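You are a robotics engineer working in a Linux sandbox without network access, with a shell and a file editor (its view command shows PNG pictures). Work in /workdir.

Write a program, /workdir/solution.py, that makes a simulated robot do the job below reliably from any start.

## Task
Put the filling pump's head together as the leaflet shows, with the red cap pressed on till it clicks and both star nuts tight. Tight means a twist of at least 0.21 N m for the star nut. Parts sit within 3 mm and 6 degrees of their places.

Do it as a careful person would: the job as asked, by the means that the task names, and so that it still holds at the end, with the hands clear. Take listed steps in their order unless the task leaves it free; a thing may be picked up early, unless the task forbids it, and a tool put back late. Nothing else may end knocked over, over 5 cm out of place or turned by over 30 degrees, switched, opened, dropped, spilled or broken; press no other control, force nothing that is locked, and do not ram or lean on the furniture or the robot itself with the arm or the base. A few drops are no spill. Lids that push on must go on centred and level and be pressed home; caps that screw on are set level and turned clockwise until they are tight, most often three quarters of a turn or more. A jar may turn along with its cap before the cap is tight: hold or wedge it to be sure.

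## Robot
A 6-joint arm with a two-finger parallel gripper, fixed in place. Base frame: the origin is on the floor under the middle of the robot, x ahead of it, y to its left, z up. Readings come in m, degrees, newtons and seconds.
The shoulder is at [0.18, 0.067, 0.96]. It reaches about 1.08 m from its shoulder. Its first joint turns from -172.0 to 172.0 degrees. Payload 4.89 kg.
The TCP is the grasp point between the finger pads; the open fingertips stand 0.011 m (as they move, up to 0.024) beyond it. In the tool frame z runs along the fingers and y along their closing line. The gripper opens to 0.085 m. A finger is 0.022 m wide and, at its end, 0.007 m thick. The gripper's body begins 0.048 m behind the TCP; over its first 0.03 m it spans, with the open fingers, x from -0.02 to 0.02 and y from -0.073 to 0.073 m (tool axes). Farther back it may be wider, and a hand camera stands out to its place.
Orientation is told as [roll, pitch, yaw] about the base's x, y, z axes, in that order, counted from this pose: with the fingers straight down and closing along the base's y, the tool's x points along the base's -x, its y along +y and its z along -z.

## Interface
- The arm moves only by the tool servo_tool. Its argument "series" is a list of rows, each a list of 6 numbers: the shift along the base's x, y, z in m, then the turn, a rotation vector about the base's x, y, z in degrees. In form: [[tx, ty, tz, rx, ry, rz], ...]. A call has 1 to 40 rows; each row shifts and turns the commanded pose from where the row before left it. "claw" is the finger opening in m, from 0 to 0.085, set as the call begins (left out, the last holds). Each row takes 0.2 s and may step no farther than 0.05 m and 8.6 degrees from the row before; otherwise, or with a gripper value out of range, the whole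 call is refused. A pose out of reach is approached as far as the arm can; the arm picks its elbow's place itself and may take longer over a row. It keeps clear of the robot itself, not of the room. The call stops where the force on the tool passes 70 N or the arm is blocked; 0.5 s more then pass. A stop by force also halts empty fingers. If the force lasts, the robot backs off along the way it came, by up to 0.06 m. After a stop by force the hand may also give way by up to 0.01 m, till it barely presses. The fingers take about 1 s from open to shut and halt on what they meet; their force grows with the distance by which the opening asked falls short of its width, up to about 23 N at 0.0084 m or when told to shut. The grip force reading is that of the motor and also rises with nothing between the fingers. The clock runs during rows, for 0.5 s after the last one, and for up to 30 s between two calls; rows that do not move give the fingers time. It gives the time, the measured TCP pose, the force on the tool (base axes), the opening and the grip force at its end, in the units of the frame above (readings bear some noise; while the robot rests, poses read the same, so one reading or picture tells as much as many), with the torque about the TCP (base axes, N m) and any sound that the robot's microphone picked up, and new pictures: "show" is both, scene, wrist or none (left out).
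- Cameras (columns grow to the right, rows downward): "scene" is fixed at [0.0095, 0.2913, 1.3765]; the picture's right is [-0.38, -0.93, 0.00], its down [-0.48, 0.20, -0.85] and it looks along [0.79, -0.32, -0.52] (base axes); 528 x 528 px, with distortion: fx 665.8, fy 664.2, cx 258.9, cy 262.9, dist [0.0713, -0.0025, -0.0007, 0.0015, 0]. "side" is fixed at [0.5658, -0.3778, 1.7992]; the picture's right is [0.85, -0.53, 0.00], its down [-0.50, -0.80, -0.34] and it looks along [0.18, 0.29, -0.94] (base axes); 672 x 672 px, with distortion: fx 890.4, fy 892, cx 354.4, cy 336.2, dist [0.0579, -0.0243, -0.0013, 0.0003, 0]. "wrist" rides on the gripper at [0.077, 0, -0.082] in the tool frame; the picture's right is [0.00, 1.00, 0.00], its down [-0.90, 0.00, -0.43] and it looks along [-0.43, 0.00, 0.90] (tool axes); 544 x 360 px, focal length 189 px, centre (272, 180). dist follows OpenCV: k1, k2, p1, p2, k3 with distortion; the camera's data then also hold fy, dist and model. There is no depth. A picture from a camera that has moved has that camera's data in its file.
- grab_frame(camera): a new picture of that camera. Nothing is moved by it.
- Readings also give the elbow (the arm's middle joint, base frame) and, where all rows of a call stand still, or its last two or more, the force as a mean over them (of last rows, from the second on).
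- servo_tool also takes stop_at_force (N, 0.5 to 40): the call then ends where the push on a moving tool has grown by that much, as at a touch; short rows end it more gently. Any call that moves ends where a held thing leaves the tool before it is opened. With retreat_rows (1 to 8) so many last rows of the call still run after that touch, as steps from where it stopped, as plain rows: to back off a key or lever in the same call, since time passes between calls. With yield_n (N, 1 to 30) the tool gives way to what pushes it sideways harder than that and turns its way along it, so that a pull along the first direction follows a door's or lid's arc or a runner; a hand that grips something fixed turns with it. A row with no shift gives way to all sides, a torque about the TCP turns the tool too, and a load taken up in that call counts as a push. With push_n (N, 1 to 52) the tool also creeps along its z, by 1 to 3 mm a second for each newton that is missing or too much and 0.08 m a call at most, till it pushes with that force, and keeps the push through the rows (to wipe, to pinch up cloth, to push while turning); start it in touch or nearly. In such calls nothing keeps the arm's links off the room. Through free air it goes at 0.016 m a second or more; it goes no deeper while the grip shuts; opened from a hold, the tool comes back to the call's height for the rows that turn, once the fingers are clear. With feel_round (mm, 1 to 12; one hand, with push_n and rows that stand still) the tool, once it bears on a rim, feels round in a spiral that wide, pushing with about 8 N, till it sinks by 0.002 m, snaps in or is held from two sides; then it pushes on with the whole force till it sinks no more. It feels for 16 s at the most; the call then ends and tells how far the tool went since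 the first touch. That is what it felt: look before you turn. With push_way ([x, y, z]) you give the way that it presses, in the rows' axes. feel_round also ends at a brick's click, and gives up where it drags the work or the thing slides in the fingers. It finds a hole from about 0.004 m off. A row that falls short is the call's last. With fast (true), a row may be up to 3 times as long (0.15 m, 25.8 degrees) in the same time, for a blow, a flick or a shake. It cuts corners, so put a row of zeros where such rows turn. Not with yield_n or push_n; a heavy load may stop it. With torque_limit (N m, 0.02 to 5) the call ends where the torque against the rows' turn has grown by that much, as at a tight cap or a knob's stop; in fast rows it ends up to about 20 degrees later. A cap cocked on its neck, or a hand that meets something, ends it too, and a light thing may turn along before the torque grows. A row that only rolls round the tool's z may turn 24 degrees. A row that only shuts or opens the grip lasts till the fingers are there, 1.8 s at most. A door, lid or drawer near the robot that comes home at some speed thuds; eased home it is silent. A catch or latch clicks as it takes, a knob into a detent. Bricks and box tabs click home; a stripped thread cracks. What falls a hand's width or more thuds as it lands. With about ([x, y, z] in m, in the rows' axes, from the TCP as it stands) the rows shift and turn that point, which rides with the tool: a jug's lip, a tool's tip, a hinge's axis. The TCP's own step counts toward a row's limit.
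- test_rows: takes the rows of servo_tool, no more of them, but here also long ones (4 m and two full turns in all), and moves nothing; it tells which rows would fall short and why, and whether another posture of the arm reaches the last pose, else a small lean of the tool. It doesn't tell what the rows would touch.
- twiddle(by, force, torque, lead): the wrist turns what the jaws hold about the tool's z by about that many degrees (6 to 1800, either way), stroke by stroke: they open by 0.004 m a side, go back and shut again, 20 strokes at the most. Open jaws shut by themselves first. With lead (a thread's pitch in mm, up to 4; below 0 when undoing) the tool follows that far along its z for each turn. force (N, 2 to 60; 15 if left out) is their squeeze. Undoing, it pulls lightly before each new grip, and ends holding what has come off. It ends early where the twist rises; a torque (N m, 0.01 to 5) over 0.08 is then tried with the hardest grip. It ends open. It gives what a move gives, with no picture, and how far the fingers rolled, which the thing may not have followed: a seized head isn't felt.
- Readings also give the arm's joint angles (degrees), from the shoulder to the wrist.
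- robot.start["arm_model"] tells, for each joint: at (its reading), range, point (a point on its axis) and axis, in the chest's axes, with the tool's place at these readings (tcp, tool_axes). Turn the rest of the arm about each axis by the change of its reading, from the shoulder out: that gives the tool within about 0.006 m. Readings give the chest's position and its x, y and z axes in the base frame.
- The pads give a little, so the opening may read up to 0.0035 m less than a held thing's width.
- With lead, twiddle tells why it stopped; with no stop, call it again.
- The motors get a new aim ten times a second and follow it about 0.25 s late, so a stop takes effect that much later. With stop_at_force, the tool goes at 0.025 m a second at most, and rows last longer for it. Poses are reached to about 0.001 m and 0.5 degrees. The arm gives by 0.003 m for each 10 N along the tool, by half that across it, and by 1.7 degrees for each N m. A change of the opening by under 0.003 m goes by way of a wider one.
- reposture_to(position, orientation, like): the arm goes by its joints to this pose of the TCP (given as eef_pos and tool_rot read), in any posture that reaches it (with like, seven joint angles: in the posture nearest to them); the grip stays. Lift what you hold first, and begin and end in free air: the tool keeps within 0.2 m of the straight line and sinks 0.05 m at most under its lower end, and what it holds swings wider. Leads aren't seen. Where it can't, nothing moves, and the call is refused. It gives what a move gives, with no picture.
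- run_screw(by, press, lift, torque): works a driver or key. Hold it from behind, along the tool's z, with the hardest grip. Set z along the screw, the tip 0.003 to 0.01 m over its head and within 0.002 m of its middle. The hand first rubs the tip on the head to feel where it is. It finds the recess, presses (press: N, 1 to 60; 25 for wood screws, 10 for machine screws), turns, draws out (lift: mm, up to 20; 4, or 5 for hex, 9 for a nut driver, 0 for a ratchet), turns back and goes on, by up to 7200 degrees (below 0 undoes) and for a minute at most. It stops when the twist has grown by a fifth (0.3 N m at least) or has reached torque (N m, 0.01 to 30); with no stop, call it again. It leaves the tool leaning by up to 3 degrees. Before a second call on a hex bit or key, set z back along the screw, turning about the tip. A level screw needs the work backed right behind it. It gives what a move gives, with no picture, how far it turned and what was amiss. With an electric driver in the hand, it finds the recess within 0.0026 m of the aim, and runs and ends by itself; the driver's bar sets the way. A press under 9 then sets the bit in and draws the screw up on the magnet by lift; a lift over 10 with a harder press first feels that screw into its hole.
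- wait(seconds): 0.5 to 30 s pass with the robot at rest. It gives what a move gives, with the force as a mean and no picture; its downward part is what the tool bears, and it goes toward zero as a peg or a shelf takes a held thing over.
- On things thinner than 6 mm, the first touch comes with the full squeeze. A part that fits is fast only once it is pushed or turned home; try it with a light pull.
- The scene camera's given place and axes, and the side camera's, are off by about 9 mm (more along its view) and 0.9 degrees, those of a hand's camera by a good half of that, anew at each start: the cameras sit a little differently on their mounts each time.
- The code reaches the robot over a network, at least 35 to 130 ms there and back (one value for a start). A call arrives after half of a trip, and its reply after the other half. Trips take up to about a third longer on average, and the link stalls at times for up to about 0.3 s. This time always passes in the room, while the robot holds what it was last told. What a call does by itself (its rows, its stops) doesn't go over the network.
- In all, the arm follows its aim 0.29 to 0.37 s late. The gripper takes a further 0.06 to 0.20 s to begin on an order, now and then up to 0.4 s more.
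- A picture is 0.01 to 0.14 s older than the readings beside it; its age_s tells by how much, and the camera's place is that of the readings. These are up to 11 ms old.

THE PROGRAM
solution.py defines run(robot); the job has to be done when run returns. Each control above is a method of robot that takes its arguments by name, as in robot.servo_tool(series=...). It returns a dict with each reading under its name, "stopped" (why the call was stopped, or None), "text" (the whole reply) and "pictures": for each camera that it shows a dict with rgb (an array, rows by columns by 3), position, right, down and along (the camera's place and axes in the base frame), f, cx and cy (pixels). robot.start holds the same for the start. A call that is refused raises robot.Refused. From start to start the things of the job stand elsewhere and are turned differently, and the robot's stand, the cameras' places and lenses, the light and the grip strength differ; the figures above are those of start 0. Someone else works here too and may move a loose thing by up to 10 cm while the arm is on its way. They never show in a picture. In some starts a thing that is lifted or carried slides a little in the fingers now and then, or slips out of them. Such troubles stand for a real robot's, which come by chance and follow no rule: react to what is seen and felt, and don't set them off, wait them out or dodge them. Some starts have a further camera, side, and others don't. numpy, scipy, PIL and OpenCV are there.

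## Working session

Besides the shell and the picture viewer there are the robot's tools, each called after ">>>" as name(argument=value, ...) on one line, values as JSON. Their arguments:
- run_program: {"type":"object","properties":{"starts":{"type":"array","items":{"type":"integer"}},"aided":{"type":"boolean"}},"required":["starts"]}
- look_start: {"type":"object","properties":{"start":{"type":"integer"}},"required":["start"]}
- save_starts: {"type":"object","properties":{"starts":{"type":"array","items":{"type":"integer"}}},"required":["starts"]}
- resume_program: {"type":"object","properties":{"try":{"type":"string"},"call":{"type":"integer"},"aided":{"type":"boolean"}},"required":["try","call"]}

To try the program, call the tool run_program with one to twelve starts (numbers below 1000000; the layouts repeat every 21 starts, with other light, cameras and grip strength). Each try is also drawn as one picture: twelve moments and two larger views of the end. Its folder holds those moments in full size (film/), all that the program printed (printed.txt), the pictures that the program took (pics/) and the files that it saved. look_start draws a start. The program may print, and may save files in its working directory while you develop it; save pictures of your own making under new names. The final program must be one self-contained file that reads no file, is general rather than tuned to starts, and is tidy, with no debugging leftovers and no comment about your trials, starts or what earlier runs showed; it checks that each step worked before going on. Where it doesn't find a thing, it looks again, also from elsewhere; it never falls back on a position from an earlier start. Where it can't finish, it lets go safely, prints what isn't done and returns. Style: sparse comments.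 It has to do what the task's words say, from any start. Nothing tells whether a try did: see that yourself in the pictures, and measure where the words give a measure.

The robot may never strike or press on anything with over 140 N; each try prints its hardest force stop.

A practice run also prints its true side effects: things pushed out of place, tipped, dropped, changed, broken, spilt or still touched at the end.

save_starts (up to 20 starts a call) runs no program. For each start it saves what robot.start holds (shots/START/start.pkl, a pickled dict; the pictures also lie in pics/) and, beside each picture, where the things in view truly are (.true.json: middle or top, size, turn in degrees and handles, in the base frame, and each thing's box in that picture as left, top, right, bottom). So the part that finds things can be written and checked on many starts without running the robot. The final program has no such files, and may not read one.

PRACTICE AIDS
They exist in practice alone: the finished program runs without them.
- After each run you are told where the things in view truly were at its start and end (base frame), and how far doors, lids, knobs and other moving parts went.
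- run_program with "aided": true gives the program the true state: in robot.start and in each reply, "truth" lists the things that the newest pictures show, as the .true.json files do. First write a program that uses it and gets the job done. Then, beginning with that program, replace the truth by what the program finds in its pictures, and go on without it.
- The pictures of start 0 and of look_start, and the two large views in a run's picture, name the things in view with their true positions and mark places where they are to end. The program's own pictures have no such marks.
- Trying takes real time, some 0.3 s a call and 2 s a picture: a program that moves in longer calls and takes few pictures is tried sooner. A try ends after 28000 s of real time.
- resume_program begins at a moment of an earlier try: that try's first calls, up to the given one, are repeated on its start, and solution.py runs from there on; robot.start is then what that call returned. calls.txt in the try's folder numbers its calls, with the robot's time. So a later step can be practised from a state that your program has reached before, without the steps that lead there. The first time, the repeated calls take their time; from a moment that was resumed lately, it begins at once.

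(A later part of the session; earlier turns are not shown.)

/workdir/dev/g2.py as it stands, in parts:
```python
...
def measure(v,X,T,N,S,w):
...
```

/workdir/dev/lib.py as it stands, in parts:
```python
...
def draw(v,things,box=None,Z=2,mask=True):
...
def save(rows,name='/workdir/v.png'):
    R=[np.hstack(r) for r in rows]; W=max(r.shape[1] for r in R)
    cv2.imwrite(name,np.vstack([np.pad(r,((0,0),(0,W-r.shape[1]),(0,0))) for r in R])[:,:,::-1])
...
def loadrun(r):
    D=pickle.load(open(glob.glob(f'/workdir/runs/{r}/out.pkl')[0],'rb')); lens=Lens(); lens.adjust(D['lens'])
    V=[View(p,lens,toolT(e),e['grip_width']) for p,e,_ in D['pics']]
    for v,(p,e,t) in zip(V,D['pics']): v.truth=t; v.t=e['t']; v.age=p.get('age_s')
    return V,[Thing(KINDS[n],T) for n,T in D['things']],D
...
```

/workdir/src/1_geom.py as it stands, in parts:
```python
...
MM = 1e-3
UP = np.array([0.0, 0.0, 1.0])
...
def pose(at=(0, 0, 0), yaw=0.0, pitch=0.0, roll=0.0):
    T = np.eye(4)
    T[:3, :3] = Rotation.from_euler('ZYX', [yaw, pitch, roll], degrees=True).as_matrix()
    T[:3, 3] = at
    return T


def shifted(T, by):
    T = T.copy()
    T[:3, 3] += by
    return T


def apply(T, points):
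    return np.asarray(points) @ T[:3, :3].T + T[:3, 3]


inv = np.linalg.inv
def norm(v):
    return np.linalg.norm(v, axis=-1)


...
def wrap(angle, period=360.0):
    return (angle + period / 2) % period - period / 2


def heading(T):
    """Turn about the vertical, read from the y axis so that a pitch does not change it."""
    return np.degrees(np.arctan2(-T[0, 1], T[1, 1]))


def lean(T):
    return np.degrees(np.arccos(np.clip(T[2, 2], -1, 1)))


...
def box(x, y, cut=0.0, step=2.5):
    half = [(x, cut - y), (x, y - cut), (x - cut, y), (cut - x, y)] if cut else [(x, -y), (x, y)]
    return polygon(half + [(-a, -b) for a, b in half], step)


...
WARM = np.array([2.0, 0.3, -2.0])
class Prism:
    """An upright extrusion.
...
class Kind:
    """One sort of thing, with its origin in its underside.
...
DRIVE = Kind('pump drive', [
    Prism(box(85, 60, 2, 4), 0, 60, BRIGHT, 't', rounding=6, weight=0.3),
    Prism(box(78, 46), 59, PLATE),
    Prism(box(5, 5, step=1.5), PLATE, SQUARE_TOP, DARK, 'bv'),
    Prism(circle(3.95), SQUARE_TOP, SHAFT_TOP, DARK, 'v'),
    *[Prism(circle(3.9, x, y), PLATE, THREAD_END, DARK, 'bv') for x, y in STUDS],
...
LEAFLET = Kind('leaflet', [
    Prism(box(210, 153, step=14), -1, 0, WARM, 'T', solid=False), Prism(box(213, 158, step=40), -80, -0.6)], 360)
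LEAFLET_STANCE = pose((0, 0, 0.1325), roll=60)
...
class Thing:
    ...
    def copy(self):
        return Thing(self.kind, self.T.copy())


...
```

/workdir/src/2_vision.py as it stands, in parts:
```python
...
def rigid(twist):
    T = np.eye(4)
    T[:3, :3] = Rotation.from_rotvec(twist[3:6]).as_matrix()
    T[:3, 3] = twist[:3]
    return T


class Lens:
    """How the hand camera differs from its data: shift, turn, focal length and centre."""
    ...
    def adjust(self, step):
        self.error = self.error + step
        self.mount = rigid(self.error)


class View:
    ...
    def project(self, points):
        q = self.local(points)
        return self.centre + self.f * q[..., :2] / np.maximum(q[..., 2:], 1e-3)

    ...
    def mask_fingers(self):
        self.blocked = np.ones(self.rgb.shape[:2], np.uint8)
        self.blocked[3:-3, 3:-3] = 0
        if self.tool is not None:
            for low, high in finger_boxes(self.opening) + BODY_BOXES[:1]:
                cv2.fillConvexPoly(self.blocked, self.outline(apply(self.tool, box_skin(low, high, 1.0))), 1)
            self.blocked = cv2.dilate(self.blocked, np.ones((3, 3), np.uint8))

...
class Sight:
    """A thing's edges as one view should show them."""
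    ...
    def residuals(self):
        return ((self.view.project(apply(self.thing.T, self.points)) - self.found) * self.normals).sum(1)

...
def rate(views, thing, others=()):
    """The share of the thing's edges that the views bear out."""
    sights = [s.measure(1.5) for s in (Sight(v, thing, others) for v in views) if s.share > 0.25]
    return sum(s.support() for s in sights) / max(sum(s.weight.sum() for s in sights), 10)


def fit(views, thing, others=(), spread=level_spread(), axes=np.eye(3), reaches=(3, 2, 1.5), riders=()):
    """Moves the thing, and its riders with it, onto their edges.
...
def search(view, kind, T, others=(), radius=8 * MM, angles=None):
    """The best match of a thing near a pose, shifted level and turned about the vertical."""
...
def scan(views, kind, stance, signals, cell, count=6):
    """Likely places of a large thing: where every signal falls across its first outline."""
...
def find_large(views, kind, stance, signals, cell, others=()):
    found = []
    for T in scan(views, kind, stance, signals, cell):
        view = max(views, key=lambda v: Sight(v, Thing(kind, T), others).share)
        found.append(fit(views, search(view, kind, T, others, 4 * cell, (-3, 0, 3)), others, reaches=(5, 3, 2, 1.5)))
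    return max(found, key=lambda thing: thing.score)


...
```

```bash
cd /workdir && cat src/1_geom.py; cat dev/lib.py
```

```text
"""Assembles the filling pump's head in the leaflet's order.

The hand camera is calibrated on the kit itself. Parts are found by fitting their
edge models to its pictures: on the bench, in the fingers and once they are seated.
"""
from contextlib import suppress
from functools import lru_cache
from itertools import islice, product

import cv2
import numpy as np
from scipy.spatial.transform import Rotation

MM = 1e-3
UP = np.array([0.0, 0.0, 1.0])


class Trouble(Exception):
    """The job cannot go on."""


class Setback(Exception):
    """Something went amiss that another attempt may mend."""


# ---------------------------------------------------------------- poses

def pose(at=(0, 0, 0), yaw=0.0, pitch=0.0, roll=0.0):
    T = np.eye(4)
    T[:3, :3] = Rotation.from_euler('ZYX', [yaw, pitch, roll], degrees=True).as_matrix()
    T[:3, 3] = at
    return T


def shifted(T, by):
    T = T.copy()
    T[:3, 3] += by
    return T


def apply(T, points):
    return np.asarray(points) @ T[:3, :3].T + T[:3, 3]


inv = np.linalg.inv


def norm(v):
    return np.linalg.norm(v, axis=-1)


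def unit(v):
    return v / (norm(v)[..., None] + 1e-12)


def wrap(angle, period=360.0):
    return (angle + period / 2) % period - period / 2


def heading(T):
    """Turn about the vertical, read from the y axis so that a pitch does not change it."""
    return np.degrees(np.arctan2(-T[0, 1], T[1, 1]))


def lean(T):
    return np.degrees(np.arccos(np.clip(T[2, 2], -1, 1)))


def turn_between(A, B):
    return Rotation.from_matrix(B[:3, :3] @ A[:3, :3].T).as_rotvec(degrees=True)


FINGERS_DOWN = np.diag([-1.0, 1.0, -1.0, 1.0])


def tool_pose(at, yaw, tilt=0.0):
    """Fingers down; a positive tilt swings the tips away from the camera's side."""
    return pose(at, yaw, -tilt) @ FINGERS_DOWN


# ---------------------------------------------------------------- shapes of the kit (mm)

def circle(radius, x=0.0, y=0.0):
    n = int(np.clip(radius * 3, 16, 64))
    a = np.arange(n) * 2 * np.pi / n
    r = radius / np.cos(np.pi / n) ** 0.67
    return np.c_[x + r * np.cos(a), y + r * np.sin(a)]


def polygon(corners, step=2.5):
    corners = np.array(corners, float)
    return np.vstack([np.linspace(a, b, max(1, round(norm(b - a) / step)), endpoint=False)
                      for a, b in zip(corners, np.roll(corners, -1, 0))])


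def box(x, y, cut=0.0, step=2.5):
    half = [(x, cut - y), (x, y - cut), (x - cut, y), (cut - x, y)] if cut else [(x, -y), (x, y)]
    return polygon(half + [(-a, -b) for a, b in half], step)


BRIGHT = np.full(3, 1 / 3)
DARK = -BRIGHT
WARM = np.array([2.0, 0.3, -2.0])


class Prism:
    """An upright extrusion.

    The picture's colour, weighted by `signal`, falls across its outline from inside to outside;
    without a signal, any change of brightness counts.
    `edges` tells what is looked for: t and b the skylines of top and bottom, v those of the
    wall, T and B the whole rim of the top or bottom face.
    """
    CELL, BORDER = 0.5 * MM, 12 * MM

    def __init__(self, outline, z0, z1, signal=None, edges='', rounding=0.0, solid=True, weight=1.0):
        self.outline = outline * MM
        self.z0, self.z1, self.rounding = z0 * MM, z1 * MM, rounding * MM
        self.signal, self.either = (BRIGHT, True) if signal is None else (np.array(signal), False)
        self.edges, self.solid, self.weight = edges, solid, weight
        after = np.roll(self.outline, -1, 0)
        self.mid = (self.outline + after) / 2
        self.tangent = unit(after - self.outline)
        self.normal = np.c_[self.tangent[:, 1], -self.tangent[:, 0]]
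        self.centre = (self.outline.min(0) + self.outline.max(0)) / 2
        self.radius = norm(self.outline - self.centre).max()
        self.hollow = (self.tangent * np.roll(self.normal, 1, 0)).sum(1).max() > 0.01
        if solid:
            self.low = self.outline.min(0) - self.BORDER
            size = np.ceil((np.ptp(self.outline, axis=0) + 2 * self.BORDER) / self.CELL).astype(int)
            inside = np.zeros(size[::-1], np.uint8)
            cv2.fillPoly(inside, [np.round((self.outline - self.low) / self.CELL * 16).astype(np.int32)], 1, shift=4)
            self.field = self.CELL * (cv2.distanceTransform(1 - inside, cv2.DIST_L2, 5)
                                      - cv2.distanceTransform(inside, cv2.DIST_L2, 5) + inside)

    def flat_distance(self, xy):
        cell = (xy - self.low) / self.CELL
        near = np.clip(cell, 0, np.array(self.field.shape[::-1]) - 1)
        i = np.round(near).astype(int)
        return self.field[i[..., 1], i[..., 0]] + norm(cell - near) * self.CELL

    def distance(self, points):
        side = self.flat_distance(points[..., :2])
        end = np.maximum(self.z0 - points[..., 2], points[..., 2] - self.z1)
        return np.where((side > 0) & (end > 0), np.hypot(side, end), np.maximum(side, end))

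    def hides(self, points, eye, margin):
        ray = eye - points
        rise = np.where(abs(ray[:, 2]) < 1e-6, 1e-6, ray[:, 2])
        ends = np.sort((np.array([self.z0, self.z1]) - points[:, 2:]) / rise[:, None], axis=1)
        run = (ray[:, :2] ** 2).sum(1) + 1e-9
        nearest = ((self.centre - points[:, :2]) * ray[:, :2]).sum(1) / run
        span = (self.radius + MM) / np.sqrt(run)
        t0 = np.maximum(np.maximum(ends[:, 0], nearest - span), 1.5 * MM / norm(ray))
        t1 = np.minimum(np.minimum(ends[:, 1], nearest + span), 1.0)
        hit = np.nonzero(t1 > t0)[0]
        hidden = np.zeros(len(points), bool)
        t = t0[hit, None] + (t1 - t0)[hit, None] * np.linspace(0, 1, 9)
        hidden[hit] = (self.flat_distance(points[hit, None, :2] + t[..., None] * ray[hit, None, :2]) < margin).any(1)
        return hidden

    def visible_edges(self, eye):
        """Rows of point, tangent and outward direction for the edges that show from `eye`."""
        rows = [np.zeros((0, 9))]
        away = ((self.mid - eye[:2]) * self.normal).sum(1)
        for z, up, skyline, rim in ((self.z1, 1, 't', 'T'), (self.z0, -1, 'b', 'B')):
            above = up * (eye[2] - z)
            if rim in self.edges and above > 0.2 * norm(eye) * (not self.solid):
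                use = np.ones(len(away), bool)
            elif skyline in self.edges:
                use = away * np.sign(above) > 0.03 * abs(above)
            else:
                continue
            slope = np.arctan2(abs(above), abs(away[use]))
            inward, sunk = self.rounding * (1 - np.sin(slope)), self.rounding * (1 - np.cos(slope))
            zero = np.zeros(use.sum())
            out = np.c_[self.normal[use], zero] if above > 0 else np.c_[zero, zero, zero + up]
            rows.append(np.c_[self.mid[use] - self.normal[use] * inward[:, None], z - up * sunk,
                              self.tangent[use], zero, out])
        if 'v' in self.edges:
            heights = np.linspace(self.z0, self.z1, 2 + max(2, int((self.z1 - self.z0) / (2 * MM))))[1:-1]
            for i in np.nonzero((away > 0) != np.roll(away > 0, 1))[0]:
                out = self.normal[i] + self.normal[i - 1]
                rows.append(np.array([[*self.outline[i], z, 0, 0, 1, *out, 0] for z in heights]))
        rows = np.vstack(rows)
        if self.hollow:
            across = unit(np.cross(rows[:, 3:6], eye - rows[:, :3]))
            beside = rows[:, :3] + MM * across * np.sign((across * rows[:, 6:]).sum(1))[:, None]
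            rows = rows[~(self.hides(beside, eye, 0.0) | self.hides(beside, 2 * beside - eye, 0.0))]
        return rows


class Kind:
    """One sort of thing, with its origin in its underside.

    `symmetry` is the turn that leaves it as it was (0 if it is round); one that `flips` is the same either way up.
    """

    def __init__(self, name, prisms, symmetry, count=1, hue=None, flips=False):
        self.name, self.prisms, self.symmetry = name, prisms, symmetry
        self.count, self.hue, self.flips = count, hue, flips
        self.solids = [p for p in prisms if p.solid]
        self.hull = np.vstack([np.c_[p.outline, np.full(len(p.outline), z)]
                               for p in self.solids for z in (p.z0, p.z1)])
        self.middle = (self.hull.min(0) + self.hull.max(0)) / 2
        self.radius = norm(self.hull - self.middle).max()
        self.height = self.hull[:, 2].max()

    def distance(self, points):
        return np.min([p.distance(points) for p in self.solids], axis=0)

    def tidy(self, T):
        """The same pose, told the right way up and, for a round part, with a level y axis."""
        if self.flips and T[2, 2] < 0:
            T = T @ pose(self.height * UP, roll=180)
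        if not self.symmetry and lean(T) > 1:
            T = T @ pose(yaw=np.degrees(np.arctan2(T[2, 1], T[2, 0])))
        return T

    def resting(self, T, at):
        """The pose shifted so that the part stands on a point with its middle above it."""
        return shifted(T, at - np.r_[apply(T, self.middle)[:2], apply(T, self.hull)[:, 2].min()])


def hole(radius, x, y, z0, z1, signal):
    return Prism(circle(radius, x, y), z0, z1, -np.array(signal), 'TB', solid=False)


PLATE, SQUARE_TOP, DOWEL_TOP, SHAFT_TOP, THREAD_END, STUD_TOP = 62.0, 73.0, 78.0, 110.0, 122.0, 142.0
STUDS = [(-56.0, 17.0), (56.0, -17.0)]
PINS = [(21.0, 0.0), (0.0, 21.0), (-21.0, 0.0), (0.0, -21.0)]
ROTOR_BASE, PIN_TOP = 9.8, 38.0
THREAD, PITCH = 7.5, 1.25


def shoe_outline():
    a = np.linspace(1, -1, 24, endpoint=False) * np.arccos(30 / 40)
    arc = np.c_[40 * np.cos(a) - 56, 40 * np.sin(a)]
    rim = polygon([arc[0] * (1, -1), (-26, -29), (9.5, -29), (12, -26.5), (12, 26.5), (9.5, 29), (-26, 29), arc[0]])
    return np.vstack([rim[:np.argmin(norm(rim - arc[0]))], arc])


def star_outline():
    a = np.arange(48) * np.pi / 24
    return (14.3 + 1.5 * np.cos(6 * a))[:, None] * np.c_[np.cos(a), np.sin(a)]


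DRIVE = Kind('pump drive', [
    Prism(box(85, 60, 2, 4), 0, 60, BRIGHT, 't', rounding=6, weight=0.3),
    Prism(box(78, 46), 59, PLATE),
    Prism(box(5, 5, step=1.5), PLATE, SQUARE_TOP, DARK, 'bv'),
    Prism(circle(3.95), SQUARE_TOP, SHAFT_TOP, DARK, 'v'),
    *[Prism(circle(3.9, x, y), PLATE, THREAD_END, DARK, 'bv') for x, y in STUDS],
    *[Prism(circle(3.9, x, y), THREAD_END, STUD_TOP, DARK, 'v', weight=0.3) for x, y in STUDS],
    *[Prism(circle(3.95, x, -y), PLATE, DOWEL_TOP, DARK, 'bv') for x, y in STUDS]], 180)
ROTOR = Kind('rotor', [
    Prism(circle(28.9), 0, ROTOR_BASE, DARK, 'tbv'),
    *[Prism(circle(2.9, x, y), ROTOR_BASE, PIN_TOP, None, 'tv', rounding=1, weight=0.7) for x, y in PINS]], 90)
ROLLER = Kind('roller', [
    Prism(circle(8.95), 0, 20, None, 'TB', weight=0.7),
    Prism(circle(8.95), 0, 20, None, 'tbv', solid=False, weight=0.3),
    hole(3.5, 0, 0, 0, 20, BRIGHT)], 0, count=4, flips=True)
DISC = Kind('rotor disc', [
    Prism(circle(28.9), 0, 8.8, (-1, 0, .3), 'tbv'), hole(4.65, 0, 0, 0, 8.8, (0, .2, .8)),
    *[hole(3.7, x, y, 0, 8.8, (0, .2, .8)) for x, y in PINS]], 90, hue=(200, 235), flips=True)
CAP = Kind('red cap', [
    Prism(circle(10.9), 0, 13.3, (.3, -.5, -.5), 'tbv', rounding=1.5),
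    hole(4.2, 0, 0, 0, 8, (1, 0, 0))], 0, hue=(-15, 13))
SHOE = Kind('track shoe', [
    Prism(shoe_outline(), 0, 56, (-1, .3, 0), 'tbv'),
    *[hole(4.6, 0, y, 0, 56, (0, .6, .4)) for y in (-17, 17)]], 360, count=2, hue=(150, 185), flips=True)
GUARD = Kind('guard', [
    Prism(box(72, 28.9, 5), 0, 9.7, (.3, 0, -1), 'tbv'), hole(15.8, 0, 0, 0, 9.7, (.8, .2, 0)),
    *[hole(4.65, x, s * y, 0, 9.7, (.8, .2, 0)) for x, y in STUDS for s in (-1, 1)]], 180, hue=(14, 34), flips=True)
NUT = Kind('star nut', [
    Prism(star_outline(), 5.5, 16.8, (.58, .21, -.79), 'tb'), Prism(circle(8), 0, 5.5, BRIGHT, 'B'),
    hole(4.3, 0, 0, 0, 16.8, (.6, .4, 0))], 60, count=2, hue=(34, 62))
LEAFLET = Kind('leaflet', [
    Prism(box(210, 153, step=14), -1, 0, WARM, 'T', solid=False), Prism(box(213, 158, step=40), -80, -0.6)], 360)
LEAFLET_STANCE = pose((0, 0, 0.1325), roll=60)
PARTS = [ROTOR, ROLLER, DISC, CAP, SHOE, GUARD, NUT]


class Thing:
    def __init__(self, kind, T):
        self.kind, self.T, self.score, self.sure = kind, T, 0.0, True

    @property
    def corners(self):
        return apply(self.T, self.kind.hull)

    @property
    def period(self):
        """The turn about the vertical that leaves it as it was."""
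        return self.kind.symmetry if lean(self.T) < 2 else 360

    @property
    def middle(self):
        return apply(self.T, self.kind.middle)

    def distance(self, points):
        return self.kind.distance(apply(inv(self.T), points))

    def copy(self):
        return Thing(self.kind, self.T.copy())


# ---------------------------------------------------------------- shape of the hand

def tip_reach(opening):
    """How far the fingertips stand beyond the TCP."""
    return np.sqrt(0.0571 ** 2 - (opening / 2 - 0.0049) ** 2) - 0.0325


def finger_boxes(opening):
    h, tip = opening / 2, tip_reach(opening)
    right = [((-0.011, h, tip - 0.0375), (0.011, h + 0.0075, tip)),
             ((-0.011, h + 0.007, tip - 0.0375), (0.011, h + 0.014, tip - 0.017)),
             ((-0.0135, h + 0.002, tip - 0.062), (0.0135, h + 0.03, tip - 0.036)),
             ((-0.02, min(h, 0.012), -0.09), (0.02, max(h + 0.031, 0.066), -0.048)),
             ((-0.02, h + 0.002, -0.05), (0.02, h + 0.024, tip - 0.044))]
    return right + [((a[0], -b[1], a[2]), (b[0], -a[1], b[2])) for a, b in right]


BODY_BOXES = [((-0.02, -0.03, -0.08), (0.02, 0.03, -0.05)), ((-0.04, -0.04, -0.2), (0.04, 0.04, -0.078)),
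              ((-0.06, -0.022, -0.14), (-0.04, 0.022, -0.082)), ((0.04, -0.008, -0.13), (0.07, 0.008, -0.1)),
              ((0.06, -0.018, -0.118), (0.106, 0.018, -0.074))]


def box_skin(low, high, step):
    axes = [np.linspace(a, b, max(2, int(np.ceil((b - a) / step)) + 1)) for a, b in zip(low, high)]
    grid = np.stack(np.meshgrid(*axes), -1).reshape(-1, 3)
    return grid[(np.isclose(grid, low) | np.isclose(grid, high)).any(1)]


@lru_cache(None)
def hand_points(opening):
    """Points on the hand's skin, in the tool frame, each with the extra room that it needs."""
    boxes = finger_boxes(opening)
    pads = np.vstack([box_skin(*b, 0.004) for b in boxes[0::5]])
    rest = np.vstack([box_skin(*b, 0.009) for i, b in enumerate(boxes + BODY_BOXES) if i not in (0, 5)])
    return np.vstack([pads, rest]), np.r_[np.zeros(len(pads)), np.full(len(rest), 0.002)]
import pickle,glob,sys,time,json,os
exec(''.join(open(f).read() for f in sorted(glob.glob('/workdir/src/[1-9]*.py'))))
NAMES={'pump drive':DRIVE,'pump rotor':ROTOR,'pump roller':ROLLER,'rotor disc':DISC,'retaining cap':CAP,'track shoe':SHOE,'rotor guard':GUARD,'star nut':NUT}
STARTS=(0,1,3,5,7,10,11,14,17,18,19,20)
def toolT(e):
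    r,p,y=e['tool_rot']; return pose(e['eef_pos'],y,p,r)@FINGERS_DOWN
def truth_things(T):
    out=[]
    for t in T:
        if t['name'] in NAMES:
            P=pose([*t['centre'][:2],.74],t['yaw'])
            if t['name']=='track shoe': P=P@pose((.007,0,0))
            out.append(Thing(NAMES[t['name']],P))
    return out
def load(s):
    o,T=pickle.load(open(f'/workdir/runs/006_start{s}/out.pkl','rb')); lens=Lens()
    V=[View(p,lens,toolT(e),e['grip_width']) for _,p,e in o]
    for v,(t,_,e) in zip(V,o): v.tag=t; v.truth=e.get('truth')
    return V,T,lens
def draw(v,things,box=None,Z=2,mask=True):
    x,y,w,h=box or (0,0,*v.size); im=v.rgb.copy()
    im=cv2.resize(im[y:y+h,x:x+w],None,fx=Z,fy=Z,interpolation=cv2.INTER_CUBIC)
    if mask:
        m=cv2.resize(v.blocked[y:y+h,x:x+w],None,fx=Z,fy=Z,interpolation=cv2.INTER_NEAREST); im[cv2.morphologyEx(m,cv2.MORPH_GRADIENT,np.ones((2,2)))>0]=(0,255,255)
    for t in things:
        s=Sight(v,t,things).measure(1.5); ok=s.strength*np.exp(-(s.residuals()/.8)**2)>.4
        for a,o in zip(s.pixels,ok): cv2.circle(im,tuple(int(i) for i in ((a-[x,y]+.5)*Z-.5).round()),1,(255,0,255) if o else (0,255,0),-1)
    return im
def save(rows,name='/workdir/v.png'):
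    R=[np.hstack(r) for r in rows]; W=max(r.shape[1] for r in R)
    cv2.imwrite(name,np.vstack([np.pad(r,((0,0),(0,W-r.shape[1]),(0,0))) for r in R])[:,:,::-1])
np.set_printoptions(suppress=True,linewidth=200,precision=2)
KINDS={k.name:k for k in PARTS+[DRIVE,LEAFLET]}
def loadrun(r):
    D=pickle.load(open(glob.glob(f'/workdir/runs/{r}/out.pkl')[0],'rb')); lens=Lens(); lens.adjust(D['lens'])
    V=[View(p,lens,toolT(e),e['grip_width']) for p,e,_ in D['pics']]
    for v,(p,e,t) in zip(V,D['pics']): v.truth=t; v.t=e['t']; v.age=p.get('age_s')
    return V,[Thing(KINDS[n],T) for n,T in D['things']],D
def fakebench(r):
    V,th,D=loadrun(r); s=int(r.split('start')[1])
    class R: start=pickle.load(open(f'/workdir/shots/{s%21}/start.pkl','rb'))
    a=Arm(R); b=Bench(a); b.level=D['level']; b.area=D['area']
    for t in th:
        if t.kind is DRIVE: b.drive=t
        elif t.kind is LEAFLET: b.leaflet=t
        elif t.T[2,3]>b.level+.05: b.seated.append(t)
        else: b.loose.append(t)
    return V,a,b
def crop(v,p,known,R=45,Z=3):
    x,y=np.clip(v.project(p.middle).astype(int),R,v.size-R); im=cv2.resize(v.rgb[y-R:y+R,x-R:x+R],None,fx=Z,fy=Z,interpolation=cv2.INTER_CUBIC)
    s=Sight(v,p,known).measure(1.5); ok=s.strength*np.exp(-(s.residuals()/.8)**2)>.4
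    for a,o in zip(s.pixels,ok): cv2.circle(im,tuple(int(i) for i in ((a-[x-R,y-R]+.5)*Z-.5).round()),1,(255,0,255) if o else (0,255,0),-1)
    return im
def cases(pattern):
    for d in sorted(glob.glob(f'/workdir/runs/{pattern}')):
        if not os.path.exists(d+'/out.pkl'): continue
        V,th,D=loadrun(d.split('/')[-1]); seen={}
        for n,s in enumerate(D.get('snaps',[])):
            kind=KINDS[s['kind']]; views=[V[i] for i in s['views']]; known=[Thing(KINDS[k],T) for k,T in s['things']]
            tr=[t for v in views for t in v.truth or [] if NAMES.get(t['name']) is kind and not any(k.kind is kind and norm(k.middle-t['centre'])<.006 for k in known)]
            tr=min(tr,key=lambda t:norm(t['centre']-s['at']),default=None)
            if tr and norm((tr['centre']-s['at'])[:2])>.025+kind.radius*.6: tr=None
            key=(kind.name,tr and tuple(tr['centre'])); seen[key]=seen.get(key,0)+1
            if seen[key]<=(3 if tr else 5): yield d.split('/')[-1]+':%d'%n,views,kind,s['at'],D['level'],known,tr
def one(c):
    name,views,kind,at,level,known,tr=c; t=time.time(); p=find_tumbled(views,kind,at,level,known)
    if tr:
        e=(p.middle-tr['centre'])*1e3; tilt=min(tr['tilt'],180-tr['tilt']) if kind.flips else tr['tilt']; ok=norm(e)<3.5 and abs(lean(p.T)-tilt)<6 and p.score>.5
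        return ok,'%s %s %s err %s lean %d/%d score %.2f %.1fs'%('ok ' if ok else 'BAD',name,kind.name,e.round(1),lean(p.T),tilt,p.score,time.time()-t),p
    return p.score<.5,'%s %s %s none score %.2f'%('ok ' if p.score<.5 else 'BAD',name,kind.name,p.score),p
```

```bash
cd /workdir && grep -H "^leaflet\| leaflet" runs/01[5-9]_*/log.txt runs/020_*/log.txt | cut -c1-160; python - <<'E'
exec(open('dev/lib.py').read())
V,th,D=loadrun('019_start424')
for v in V[:6]:
    print([ (t['name'],t['centre'],t.get('yaw'),t.get('size')) for t in v.truth or [] if 'leaf' in t['name']])
E
```

```text
runs/015_start0/log.txt:[12|5] leaflet [1.   0.19 0.85] -44.045852983059696 0.8241095594672101
runs/015_start11/log.txt:[12|5] leaflet [ 0.71 -0.77  0.84] -95.4173237046194 0.5413948041722987
runs/015_start3/log.txt:[12|5] leaflet [ 0.81 -0.48  0.84] -88.96071275852476 0.5843406833315905
runs/015_start8/log.txt:[12|5] leaflet [ 0.79 -0.65  0.85] -99.64991402159013 0.31294909952561223
runs/016_start14/log.txt:[12|5] leaflet [ 0.94 -0.25  0.85] -142.47217219704916 0.7349601011579474
runs/016_start16/log.txt:[12|5] leaflet [ 0.81 -0.68  0.85] -86.18878808458922 0.9468673044545879
runs/016_start20/log.txt:[12|5] leaflet [ 0.77 -0.58  0.85] -81.33455138109024 0.612048703772399
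runs/016_start9/log.txt:[12|5] leaflet [ 0.71 -0.58  0.85] -88.84972782711681 0.8661344960648283
runs/017_start11/log.txt:[12|5] leaflet [ 0.71 -0.77  0.85] -95.41539228365576 0.5924650872374819
runs/017_start15/log.txt:[12|5] leaflet [0.96 0.14 0.85] -36.94581171917008 0.44455924038663547
runs/017_start18/log.txt:[12|5] leaflet [0.37 0.99 0.85] 17.763511978601223 0.839691592830968
runs/017_start19/log.txt:[12|5] leaflet [ 0.76 -0.61  0.85] -92.55410424754835 0.5545334117568168
runs/018_start210/log.txt:[12|5] leaflet [1.   0.19 0.84] -44.45144909541396 0.7587970953454741
runs/018_start211/log.txt:[28|13] leaflet [ 0.7  -0.67  0.85] -86.18689571036379 0.45285037506444165
runs/018_start212/log.txt:[12|5] leaflet [ 0.81 -0.52  0.84] -93.66206059141345 0.3236596147825378
runs/018_start213/log.txt:[12|5] leaflet [ 0.8  -0.49  0.86] -89.04746465150848 0.5757006573389598
runs/018_start218/log.txt:[12|5] leaflet [ 0.79 -0.65  0.83] -99.8436465552936 0.37763014861720307
runs/018_start221/log.txt:[12|5] leaflet [ 0.71 -0.78  0.85] -94.87686926270449 0.8930730471187052
runs/018_start222/log.txt:[12|5] leaflet [ 0.74 -0.61  0.86] -90.62730531826541 0.5764030437718396
runs/018_start224/log.txt:[12|5] leaflet [ 0.94 -0.24  0.85] -142.32453429801856 0.804485925945384
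runs/018_start225/log.txt:[12|5] leaflet [0.96 0.13 0.86] -37.42799185637797 0.34677827287523605
runs/018_start226/log.txt:[12|5] leaflet [ 0.79 -0.68  0.85] -87.18044115514064 0.937775184005588
runs/018_start228/log.txt:[12|5] leaflet [0.38 0.98 0.86] 16.62313773976968 0.5708438136450966
runs/018_start230/log.txt:[12|5] leaflet [ 0.77 -0.58  0.86] -81.57410323689258 0.585370499027215
runs/019_start226/log.txt:[12|5] leaflet [ 0.8  -0.68  0.85] -87.22106864859823 0.9211100191801109
runs/019_start423/log.txt:[12|5] leaflet [ 0.79 -0.48  0.85] -89.34274207490712 0.6107294879498417
runs/019_start424/log.txt:[12|5] leaflet [ 0.77 -0.48  0.84] -89.79675881475848 0.3437806415258234
runs/019_start425/log.txt:[12|5] leaflet [ 0.71 -0.51  0.86] -98.44518226822909 0.807843641530072
runs/019_start426/log.txt:[12|5] leaflet [ 0.82 -0.67  0.84] -79.09266554121903 0.6064156256505815
runs/019_start427/log.txt:[12|5] leaflet [ 0.82 -0.67  0.84] -84.1546789086398 0.7807320216478574
runs/019_start429/log.txt:[12|5] leaflet [ 0.71 -0.57  0.85] -88.82894498697074 0.5315635224158496
runs/019_start430/log.txt:[12|5] leaflet [1.   0.09 0.86] -43.930959533619706 0.8285478101262036
runs/019_start431/log.txt:[12|5] leaflet [ 0.7  -0.78  0.87] -95.57532457245857 0.8661939162331321
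runs/019_start433/log.txt:[12|5] leaflet [ 0.71 -0.48  0.85] -80.19913275454661 0.2895972244462145
runs/019_start437/log.txt:[12|5] leaflet [ 0.81 -0.63  0.86] -130.06759579901447 0.6248552576536697
runs/019_start439/log.txt:[12|5] leaflet [ 0.75 -0.61  0.84] -92.94837322346949 0.4621078496531191
runs/020_start427/log.txt:[12|5] leaflet [ 0.82 -0.67  0.84] -84.11051863094947 0.7855826015334157
runs/020_start630/log.txt:[12|5] leaflet [1.   0.19 0.85] -44.877779805194926 0.5046787097486423
runs/020_start631/log.txt:[12|5] leaflet [ 0.71 -0.67  0.86] -86.83372866330609 0.5919745018939836
runs/020_start632/log.txt:[12|5] leaflet [ 0.81 -0.53  0.84] -92.93305405412664 0.588259096820122
runs/020_start634/log.txt:[12|5] leaflet [ 0.77 -0.48  0.85] -89.6544137514749 0.43813534692628625
runs/020_start638/log.txt:[12|5] leaflet [ 0.79 -0.65  0.85] -99.85231315156332 0.4974230937352394
runs/020_start640/log.txt:[12|5] leaflet [1.   0.1  0.85] -43.46499277165939 0.5089702766882798
runs/020_start642/log.txt:[12|5] leaflet [ 0.74 -0.61  0.83] -89.93342105522622 0.6339265993754251
runs/020_start644/log.txt:[12|5] leaflet [ 0.95 -0.24  0.85] -142.63945704953903 0.8391855868614503
runs/020_start645/log.txt:[12|5] leaflet [0.96 0.12 0.85] -37.04825115363719 0.6177333384845622
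runs/020_start648/log.txt:[12|5] leaflet [0.37 0.98 0.85] 17.090493577175177 0.49891003254948313
runs/020_start650/log.txt:[12|5] leaflet [ 0.77 -0.58  0.86] -81.88571242175271 0.6089220597359666
[]
[('pump leaflet', [0.742, -0.486, 0.873], -90.0, [0.42, 0.193, 0.265])]
[]
[('pump leaflet', [0.742, -0.486, 0.873], -90.0, [0.42, 0.193, 0.265])]
[]
[('pump leaflet', [0.742, -0.486, 0.873], -90.0, [0.42, 0.193, 0.265])]
```

```bash
cd /workdir && cat > dev/e9.py <<'E'
exec(open('dev/lib.py').read())
rows=[]
for r in sys.argv[1:]:
    V,th,D=loadrun(r); lens=Lens()
    views=V[:6]
    for v in views: v.lens=lens; v.mask_fingers()
    drive=[t for t in th if t.kind is DRIVE][0]
    L=find_large(views,LEAFLET,shifted(LEAFLET_STANCE,D['level']*UP),[WARM,np.array([1.5,.5,-.5])],6*MM,[drive])
    print(r,L.middle,heading(L.T),L.score,[round(Sight(v,L).share,2) for v in views])
    rows.append([draw(v,[L],Z=1) for v in views[2:5]])
save(rows)
E
python dev/e9.py 019_start424 018_start212 018_start225 019_start433
```

```text
019_start424 [ 0.76 -0.48  0.85] -90.05302564372188 0.6798577450981894 [np.float64(0.51), np.float64(0.65), np.float64(0.44), np.float64(0.38), np.float64(0.35), np.float64(0.55)]
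018_start212 [ 0.81 -0.52  0.85] -93.61129527811697 0.42617034532696346 [np.float64(0.52), np.float64(0.57), np.float64(0.34), np.float64(0.42), np.float64(0.35), np.float64(0.35)]
018_start225 [0.96 0.14 0.85] -37.14119733414278 0.29387788120103836 [np.float64(0.37), np.float64(0.54), np.float64(0.43), np.float64(0.34), np.float64(0.34), np.float64(0.64)]
019_start433 [ 0.71 -0.48  0.85] -80.93372099045942 0.2694470607541937 [np.float64(0.49), np.float64(0.62), np.float64(0.37), np.float64(0.38), np.float64(0.4), np.float64(0.64)]
```

View /workdir/v.png

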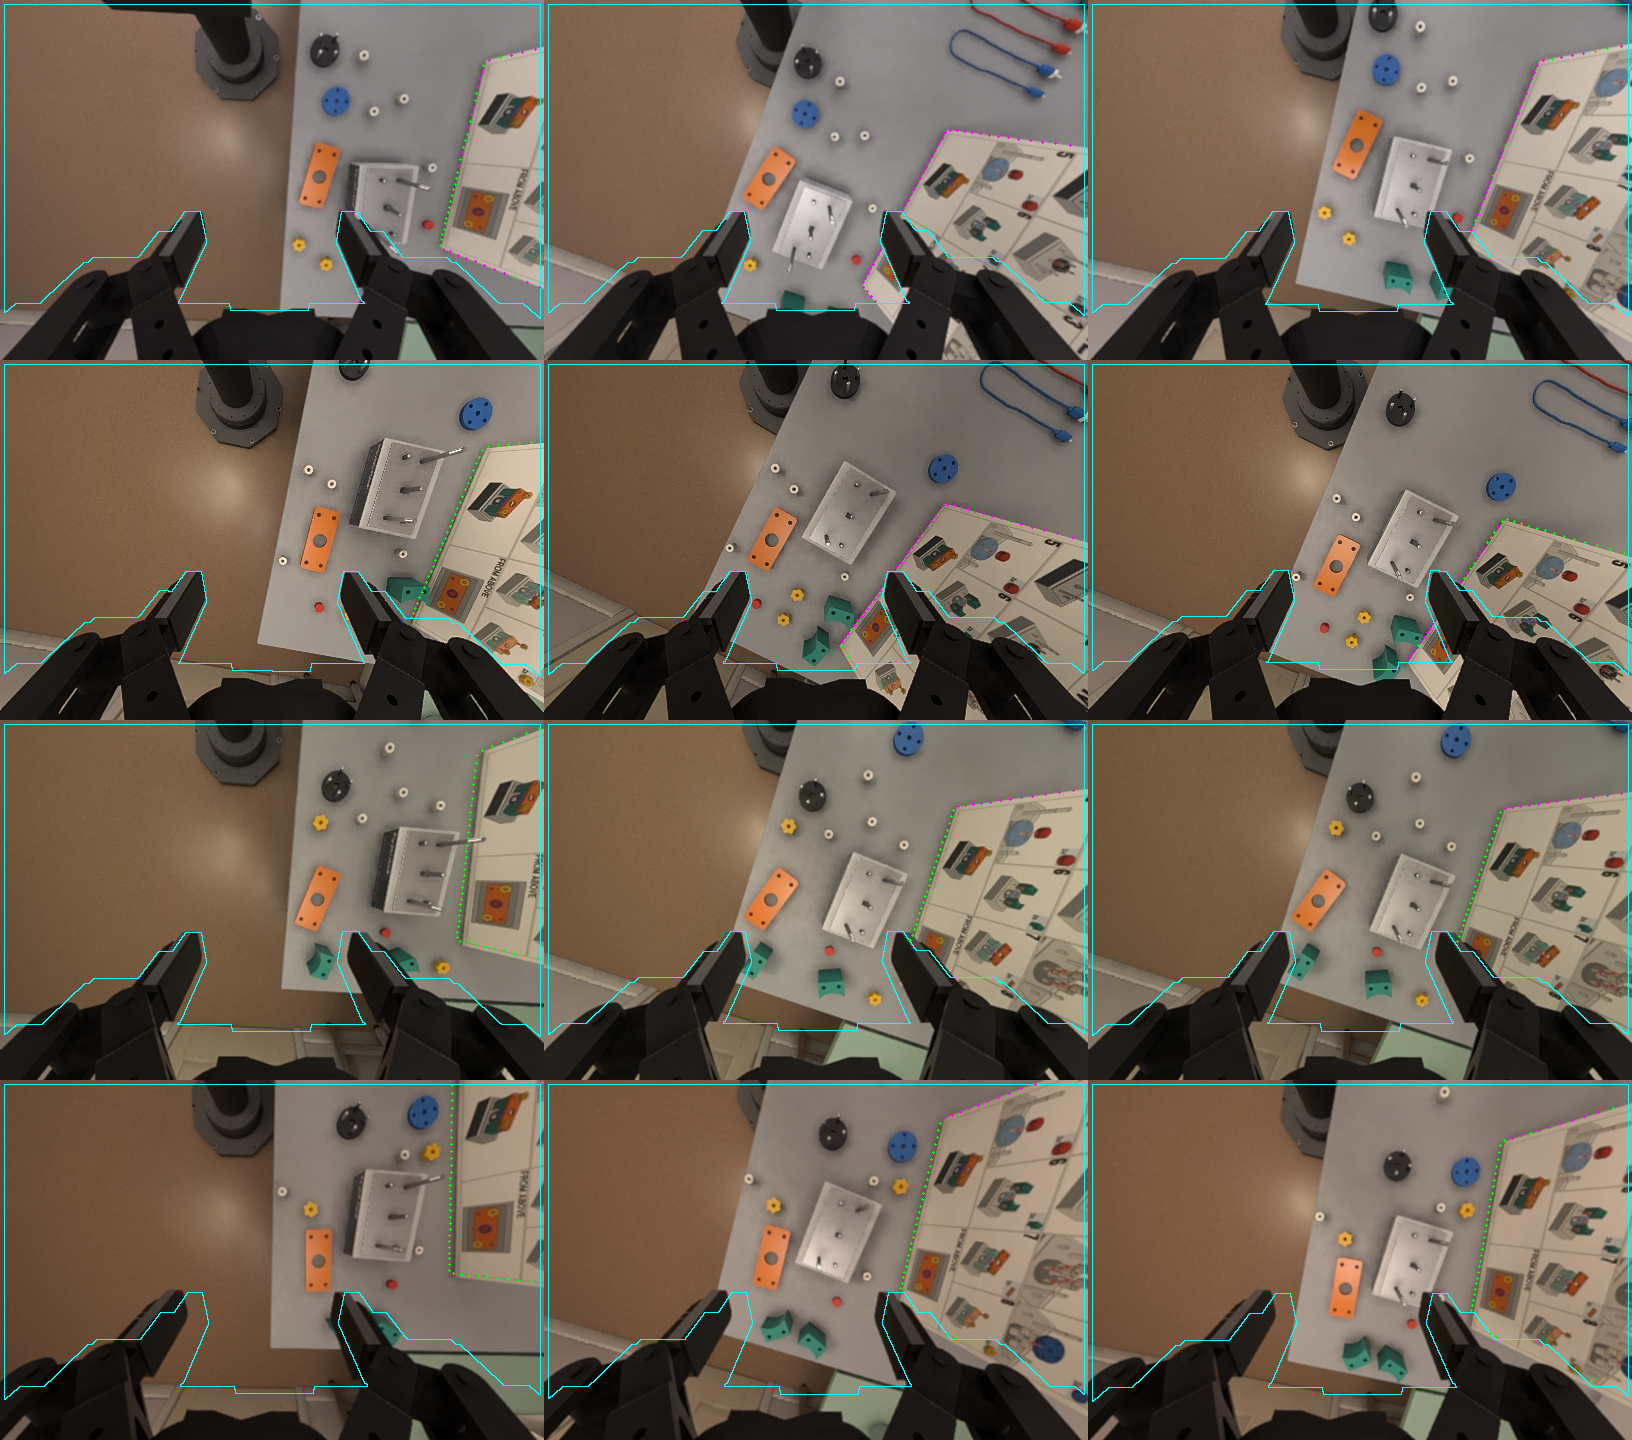

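```bash
cd /workdir && nproc && cat > dev/e9.py <<'E'
exec(open('dev/lib.py').read())
from multiprocessing import Pool
cv2.setNumThreads(1)
def loose(views,L,others):
    sights=[s.measure(4) for s in (Sight(v,L,others) for v in views) if s.share>.25]
    return sum((s.strength*np.exp(-(s.residuals()/3)**2)).sum() for s in sights)/max(sum(len(s.pixels) for s in sights),10)
def job(d):
    r=d.split('/')[-1]
    V,th,D=loadrun(r); out=[]
    tr=[t for v in V[:6] for t in v.truth or [] if 'leaf' in t['name']]
    if not tr: return r+' no truth'
    tr=tr[0]
    for cal in (0,1):
        lens=Lens()
        if cal: lens.adjust(D['lens'])
        views=V[:6]
        for v in views: v.lens=lens; v.mask_fingers()
        drive=[t for t in th if t.kind is DRIVE][0]
        others=[drive]; good=[];bad=[]
        t0=time.time()
        for T in scan(views,LEAFLET,shifted(LEAFLET_STANCE,(D['level']+(0 if cal else .006))*UP),[WARM,np.array([1.5,.5,-.5])],6*MM):
            view=max(views,key=lambda v:Sight(v,Thing(LEAFLET,T),others).share)
            L=fit(views,search(view,LEAFLET,T,others,.024,(-3,0,3)),others,reaches=(5,3,2,1.5))
            e=apply(inv(pose(tr['centre'],tr['yaw'])),L.T[:3,3])
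            ok=norm(e[:2])<.03 and abs(wrap(heading(L.T)-tr['yaw']))<4
            (good if ok else bad).append((round(L.score,2),round(loose(views,L,others),2),(e*1e3).round().astype(int).tolist()))
        out.append('cal%d good %s bad strict %.2f loose %.2f %.1fs'%(cal,[(float(a),float(b),c) for a,b,c in sorted(good)[-1:]],max([b[0] for b in bad],default=0),max([b[1] for b in bad],default=0),time.time()-t0))
    return r+' '+' | '.join(out)
ds=[d for p in ('018*','019*','020*') for d in sorted(glob.glob('runs/'+p)) if os.path.exists(d+'/out.pkl')]
with Pool(4) as p:
    for l in p.imap(job,ds): print(l,flush=True)
E
OMP_NUM_THREADS=1 python dev/e9.py
```

```text
2
018_start210 cal0 good [(0.37, 0.71, [6, -27, 5])] bad strict 0.20 loose 0.45 8.6s | cal1 good [(0.71, 0.93, [-2, -17, -1])] bad strict 0.49 loose 0.64 8.7s
018_start211 cal0 good [(0.43, 0.8, [-4, -28, 5])] bad strict 0.31 loose 0.51 8.8s | cal1 good [(0.5, 0.89, [-3, -15, -1])] bad strict 0.30 loose 0.52 8.3s
018_start212 cal0 good [(0.53, 0.91, [-3, -17, 5])] bad strict 0.33 loose 0.63 8.6s | cal1 good [(0.64, 0.93, [-2, -17, -1])] bad strict 0.31 loose 0.48 8.5s
018_start218 cal0 good [(0.51, 0.82, [6, -20, 5])] bad strict 0.29 loose 0.54 8.8s | cal1 good [(0.69, 0.92, [-3, -16, -1])] bad strict 0.45 loose 0.61 8.5s
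018_start221 cal0 good [(0.72, 0.96, [7, -13, 5])] bad strict 0.36 loose 0.54 8.2s | cal1 good [(0.6, 0.92, [-1, -16, -1])] bad strict 0.33 loose 0.54 8.2s
018_start222 cal0 good [(0.64, 0.9, [0, -15, 5])] bad strict 0.38 loose 0.54 8.6s | cal1 good [(0.51, 0.86, [-3, -14, -1])] bad strict 0.32 loose 0.58 8.7s
018_start224 cal0 good [(0.9, 0.99, [3, -20, 5])] bad strict 0.60 loose 0.69 8.4s | cal1 good [(0.86, 0.99, [1, -16, -1])] bad strict 0.61 loose 0.70 8.6s
018_start225 cal0 good [(0.33, 0.7, [-7, -14, 5])] bad strict 0.17 loose 0.45 8.0s | cal1 good [(0.51, 0.86, [-3, -15, -1])] bad strict 0.30 loose 0.52 8.2s
018_start226 cal0 good [(0.85, 0.97, [3, -25, 5])] bad strict 0.43 loose 0.52 8.1s | cal1 good [(0.7, 0.95, [-2, -16, -1])] bad strict 0.16 loose 0.35 8.5s
018_start228 cal0 good [(0.53, 0.86, [-1, -16, 5])] bad strict 0.34 loose 0.58 8.3s | cal1 good [(0.54, 0.89, [-1, -15, -1])] bad strict 0.33 loose 0.60 8.8s
018_start230 cal0 good [(0.51, 0.84, [-1, -12, 5])] bad strict 0.20 loose 0.43 8.5s | cal1 good [(0.51, 0.87, [-1, -15, -1])] bad strict 0.26 loose 0.47 8.5s
019_start226 cal0 good [(0.84, 0.96, [3, -25, 5])] bad strict 0.41 loose 0.53 8.7s | cal1 good [(0.7, 0.95, [-2, -16, -1])] bad strict 0.19 loose 0.41 8.5s
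019_start423 cal0 good [(0.41, 0.79, [3, -28, 5])] bad strict 0.32 loose 0.54 8.3s | cal1 good [(0.59, 0.88, [-2, -16, -1])] bad strict 0.42 loose 0.61 8.5s
019_start424 cal0 good [(0.65, 0.92, [-2, -21, 5])] bad strict 0.47 loose 0.57 8.6s | cal1 good [(0.4, 0.82, [-2, -16, -1])] bad strict 0.29 loose 0.57 8.6s
019_start425 cal0 good [(0.82, 0.96, [0, -22, 5])] bad strict 0.54 loose 0.62 8.5s | cal1 good [(0.58, 0.85, [-4, -16, -1])] bad strict 0.40 loose 0.58 8.6s
019_start426 cal0 good [(0.55, 0.71, [2, -27, 5])] bad strict 0.29 loose 0.41 8.4s | cal1 good [(0.58, 0.86, [-1, -18, -1])] bad strict 0.29 loose 0.46 8.6s
019_start427 cal0 good [(0.64, 0.92, [3, -23, 5])] bad strict 0.29 loose 0.50 8.6s | cal1 good [(0.59, 0.92, [0, -16, -1])] bad strict 0.24 loose 0.47 9.0s
019_start429 cal0 good [(0.5, 0.86, [-7, -13, 5])] bad strict 0.25 loose 0.52 8.9s | cal1 good [(0.57, 0.9, [-1, -18, -1])] bad strict 0.30 loose 0.53 9.1s
019_start430 cal0 good [(0.77, 0.96, [2, -21, 5])] bad strict 0.44 loose 0.59 8.5s | cal1 good [(0.53, 0.83, [-3, -15, -1])] bad strict 0.34 loose 0.56 8.8s
019_start431 cal0 good [(0.73, 0.96, [5, -17, 5])] bad strict 0.44 loose 0.68 8.5s | cal1 good [(0.61, 0.93, [-1, -16, -1])] bad strict 0.29 loose 0.48 9.1s
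019_start433 cal0 good [(0.33, 0.64, [-4, -26, 5])] bad strict 0.23 loose 0.50 8.9s | cal1 good [(0.49, 0.79, [-3, -16, -1])] bad strict 0.34 loose 0.60 8.8s
019_start437 cal0 good [(0.54, 0.94, [0, -15, 5])] bad strict 0.14 loose 0.28 9.0s | cal1 good [(0.7, 0.94, [4, -15, -1])] bad strict 0.14 loose 0.28 9.1s
019_start439 cal0 good [(0.88, 0.96, [-3, -19, 5])] bad strict 0.54 loose 0.60 8.7s | cal1 good [(0.68, 0.95, [-1, -18, -1])] bad strict 0.32 loose 0.48 9.1s
020_start427 cal0 good [(0.65, 0.9, [3, -23, 5])] bad strict 0.29 loose 0.50 8.8s | cal1 good [(0.59, 0.91, [0, -17, -1])] bad strict 0.25 loose 0.49 8.8s
020_start630 cal0 good [(0.79, 0.96, [-4, -21, 5])] bad strict 0.46 loose 0.57 9.3s | cal1 good [(0.59, 0.88, [-1, -15, -1])] bad strict 0.38 loose 0.57 8.9s
020_start631 cal0 good [(0.53, 0.87, [2, -14, 5])] bad strict 0.30 loose 0.50 9.0s | cal1 good [(0.57, 0.87, [-2, -17, -1])] bad strict 0.29 loose 0.51 8.9s
020_start632 cal0 good [(0.56, 0.89, [4, -17, 5])] bad strict 0.38 loose 0.58 9.4s | cal1 good [(0.56, 0.9, [-3, -18, -1])] bad strict 0.37 loose 0.59 8.8s
020_start634 cal0 good [(0.72, 0.91, [-5, -17, 6])] bad strict 0.54 loose 0.63 8.8s | cal1 good [(0.54, 0.88, [-3, -16, 0])] bad strict 0.37 loose 0.59 9.0s
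020_start638 cal0 good [(0.84, 0.97, [2, -18, 5])] bad strict 0.57 loose 0.63 9.2s | cal1 good [(0.69, 0.92, [-2, -17, -1])] bad strict 0.45 loose 0.62 8.5s
020_start640 cal0 good [(0.8, 0.96, [-2, -13, 5])] bad strict 0.57 loose 0.64 8.9s | cal1 good [(0.54, 0.87, [-5, -16, -1])] bad strict 0.33 loose 0.55 8.4s
020_start642 cal0 good [(0.38, 0.56, [8, -20, 5])] bad strict 0.21 loose 0.46 8.7s | cal1 good [(0.56, 0.88, [-4, -16, -1])] bad strict 0.31 loose 0.51 8.6s
020_start644 cal0 good [(0.76, 0.96, [-3, -13, 5])] bad strict 0.41 loose 0.60 8.8s | cal1 good [(0.71, 0.95, [4, -13, -1])] bad strict 0.56 loose 0.71 8.4s
020_start645 cal0 good [(0.43, 0.74, [2, -24, 5])] bad strict 0.21 loose 0.45 7.3s | cal1 good [(0.63, 0.91, [-3, -15, -1])] bad strict 0.34 loose 0.52 6.5s
020_start648 cal0 good [(0.69, 0.93, [-8, -24, 5])] bad strict 0.36 loose 0.51 6.5s | cal1 good [(0.78, 0.98, [-1, -17, -1])] bad strict 0.36 loose 0.54 5.9s
020_start650 cal0 good [(0.79, 0.94, [0, -18, 5])] bad strict 0.29 loose 0.45 6.4s | cal1 good [(0.61, 0.9, [-1, -17, -1])] bad strict 0.24 loose 0.43 6.3s
```

```bash
cd /workdir && cat > dev/e10.py <<'E'
exec(open('dev/lib.py').read())
from scipy.optimize import least_squares
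cv2.setNumThreads(1)
for r in ['019_start424','018_start225','019_start433','018_start224','020_start648','019_start426']:
    V,th,D=loadrun(r); views=V[:12]
    tr=[t for v in V[:6] for t in v.truth or [] if 'leaf' in t['name']][0]
    drive=[t for t in th if t.kind is DRIVE][0]
    T0=pose([*tr['centre'][:2],D['level']],tr['yaw'])@pose((0,-.016,0))@LEAFLET_STANCE
    L=fit(views,Thing(LEAFLET,T0),[drive],reaches=(5,3,2,1.5)); s0=L.score
    T0=L.T.copy(); p=np.zeros(8)
    for reach in (4,3,2):
        K=Kind('l',[Prism(box(210+p[6],153+p[7],step=14),-1,0,WARM,'T',solid=False),Prism(box(213,158,step=40),-80,-.6)],360)
        L=Thing(K,T0@rigid(p[:6]*[MM,MM,MM,.01,.01,.01]))
        S=[Sight(v,L,[drive]).measure(reach) for v in views]; q=p.copy()
        def res(p):
            T=T0@rigid(p[:6]*[MM,MM,MM,.01,.01,.01]); sc=np.array([(210+p[6])/(210+q[6]),(153+p[7])/(153+q[7]),1])
            return np.concatenate([(((s.view.project(apply(T,s.points*sc))-s.found)*s.normals).sum(1))*s.strength for s in S if len(s.points)]+[p*.1])
        p=least_squares(res,p,loss='cauchy').x
    K=Kind('l',[Prism(box(210+p[6],153+p[7],step=14),-1,0,WARM,'T',solid=False),Prism(box(213,158,step=40),-80,-.6)],360)
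    L=Thing(K,T0@rigid(p[:6]*[MM,MM,MM,.01,.01,.01]))
    c=apply(inv(pose([*tr['centre'][:2],D['level']],tr['yaw'])),apply(L.T,[[-(210+p[6])*MM,-(153+p[7])*MM,0],[(210+p[6])*MM,(153+p[7])*MM,0]]))
    print(r,round(s0,2),p,'lean',lean(L.T).round(1),round(rate(views,L,[drive]),2),(c*1e3).round().tolist())
E
OMP_NUM_THREADS=1 python dev/e10.py
```

```text
019_start424 0.42 [ 3.66  0.82  6.49 -0.29 -0.28 -0.13  0.43 -2.95] lean 59.8 0.93 [[-211.0, -94.0, 7.0], [212.0, 53.0, 266.0]]
018_start225 0.55 [ 2.54  0.85  5.88 -0.21 -0.23  0.04  0.45 -2.88] lean 59.9 0.92 [[-210.0, -95.0, 6.0], [211.0, 54.0, 266.0]]
019_start433 0.48 [ 3.75  0.41  6.16  0.01 -0.29 -0.09  0.81 -2.72] lean 60.0 0.89 [[-211.0, -95.0, 6.0], [212.0, 52.0, 266.0]]
018_start224 0.74 [-2.31  1.16  5.22 -0.1  -0.05  0.11  1.12 -1.16] lean 59.9 0.94 [[-213.0, -94.0, 4.0], [210.0, 56.0, 268.0]]
020_start648 0.67 [ 1.24  1.38  5.97 -0.29 -0.09  0.02  0.28 -1.35] lean 59.8 0.97 [[-209.0, -97.0, 5.0], [210.0, 57.0, 268.0]]
019_start426 0.56 [ 0.63  0.39  5.57 -0.09 -0.1  -0.1   1.11 -2.67] lean 59.9 0.8 [[-212.0, -95.0, 6.0], [211.0, 54.0, 266.0]]
```

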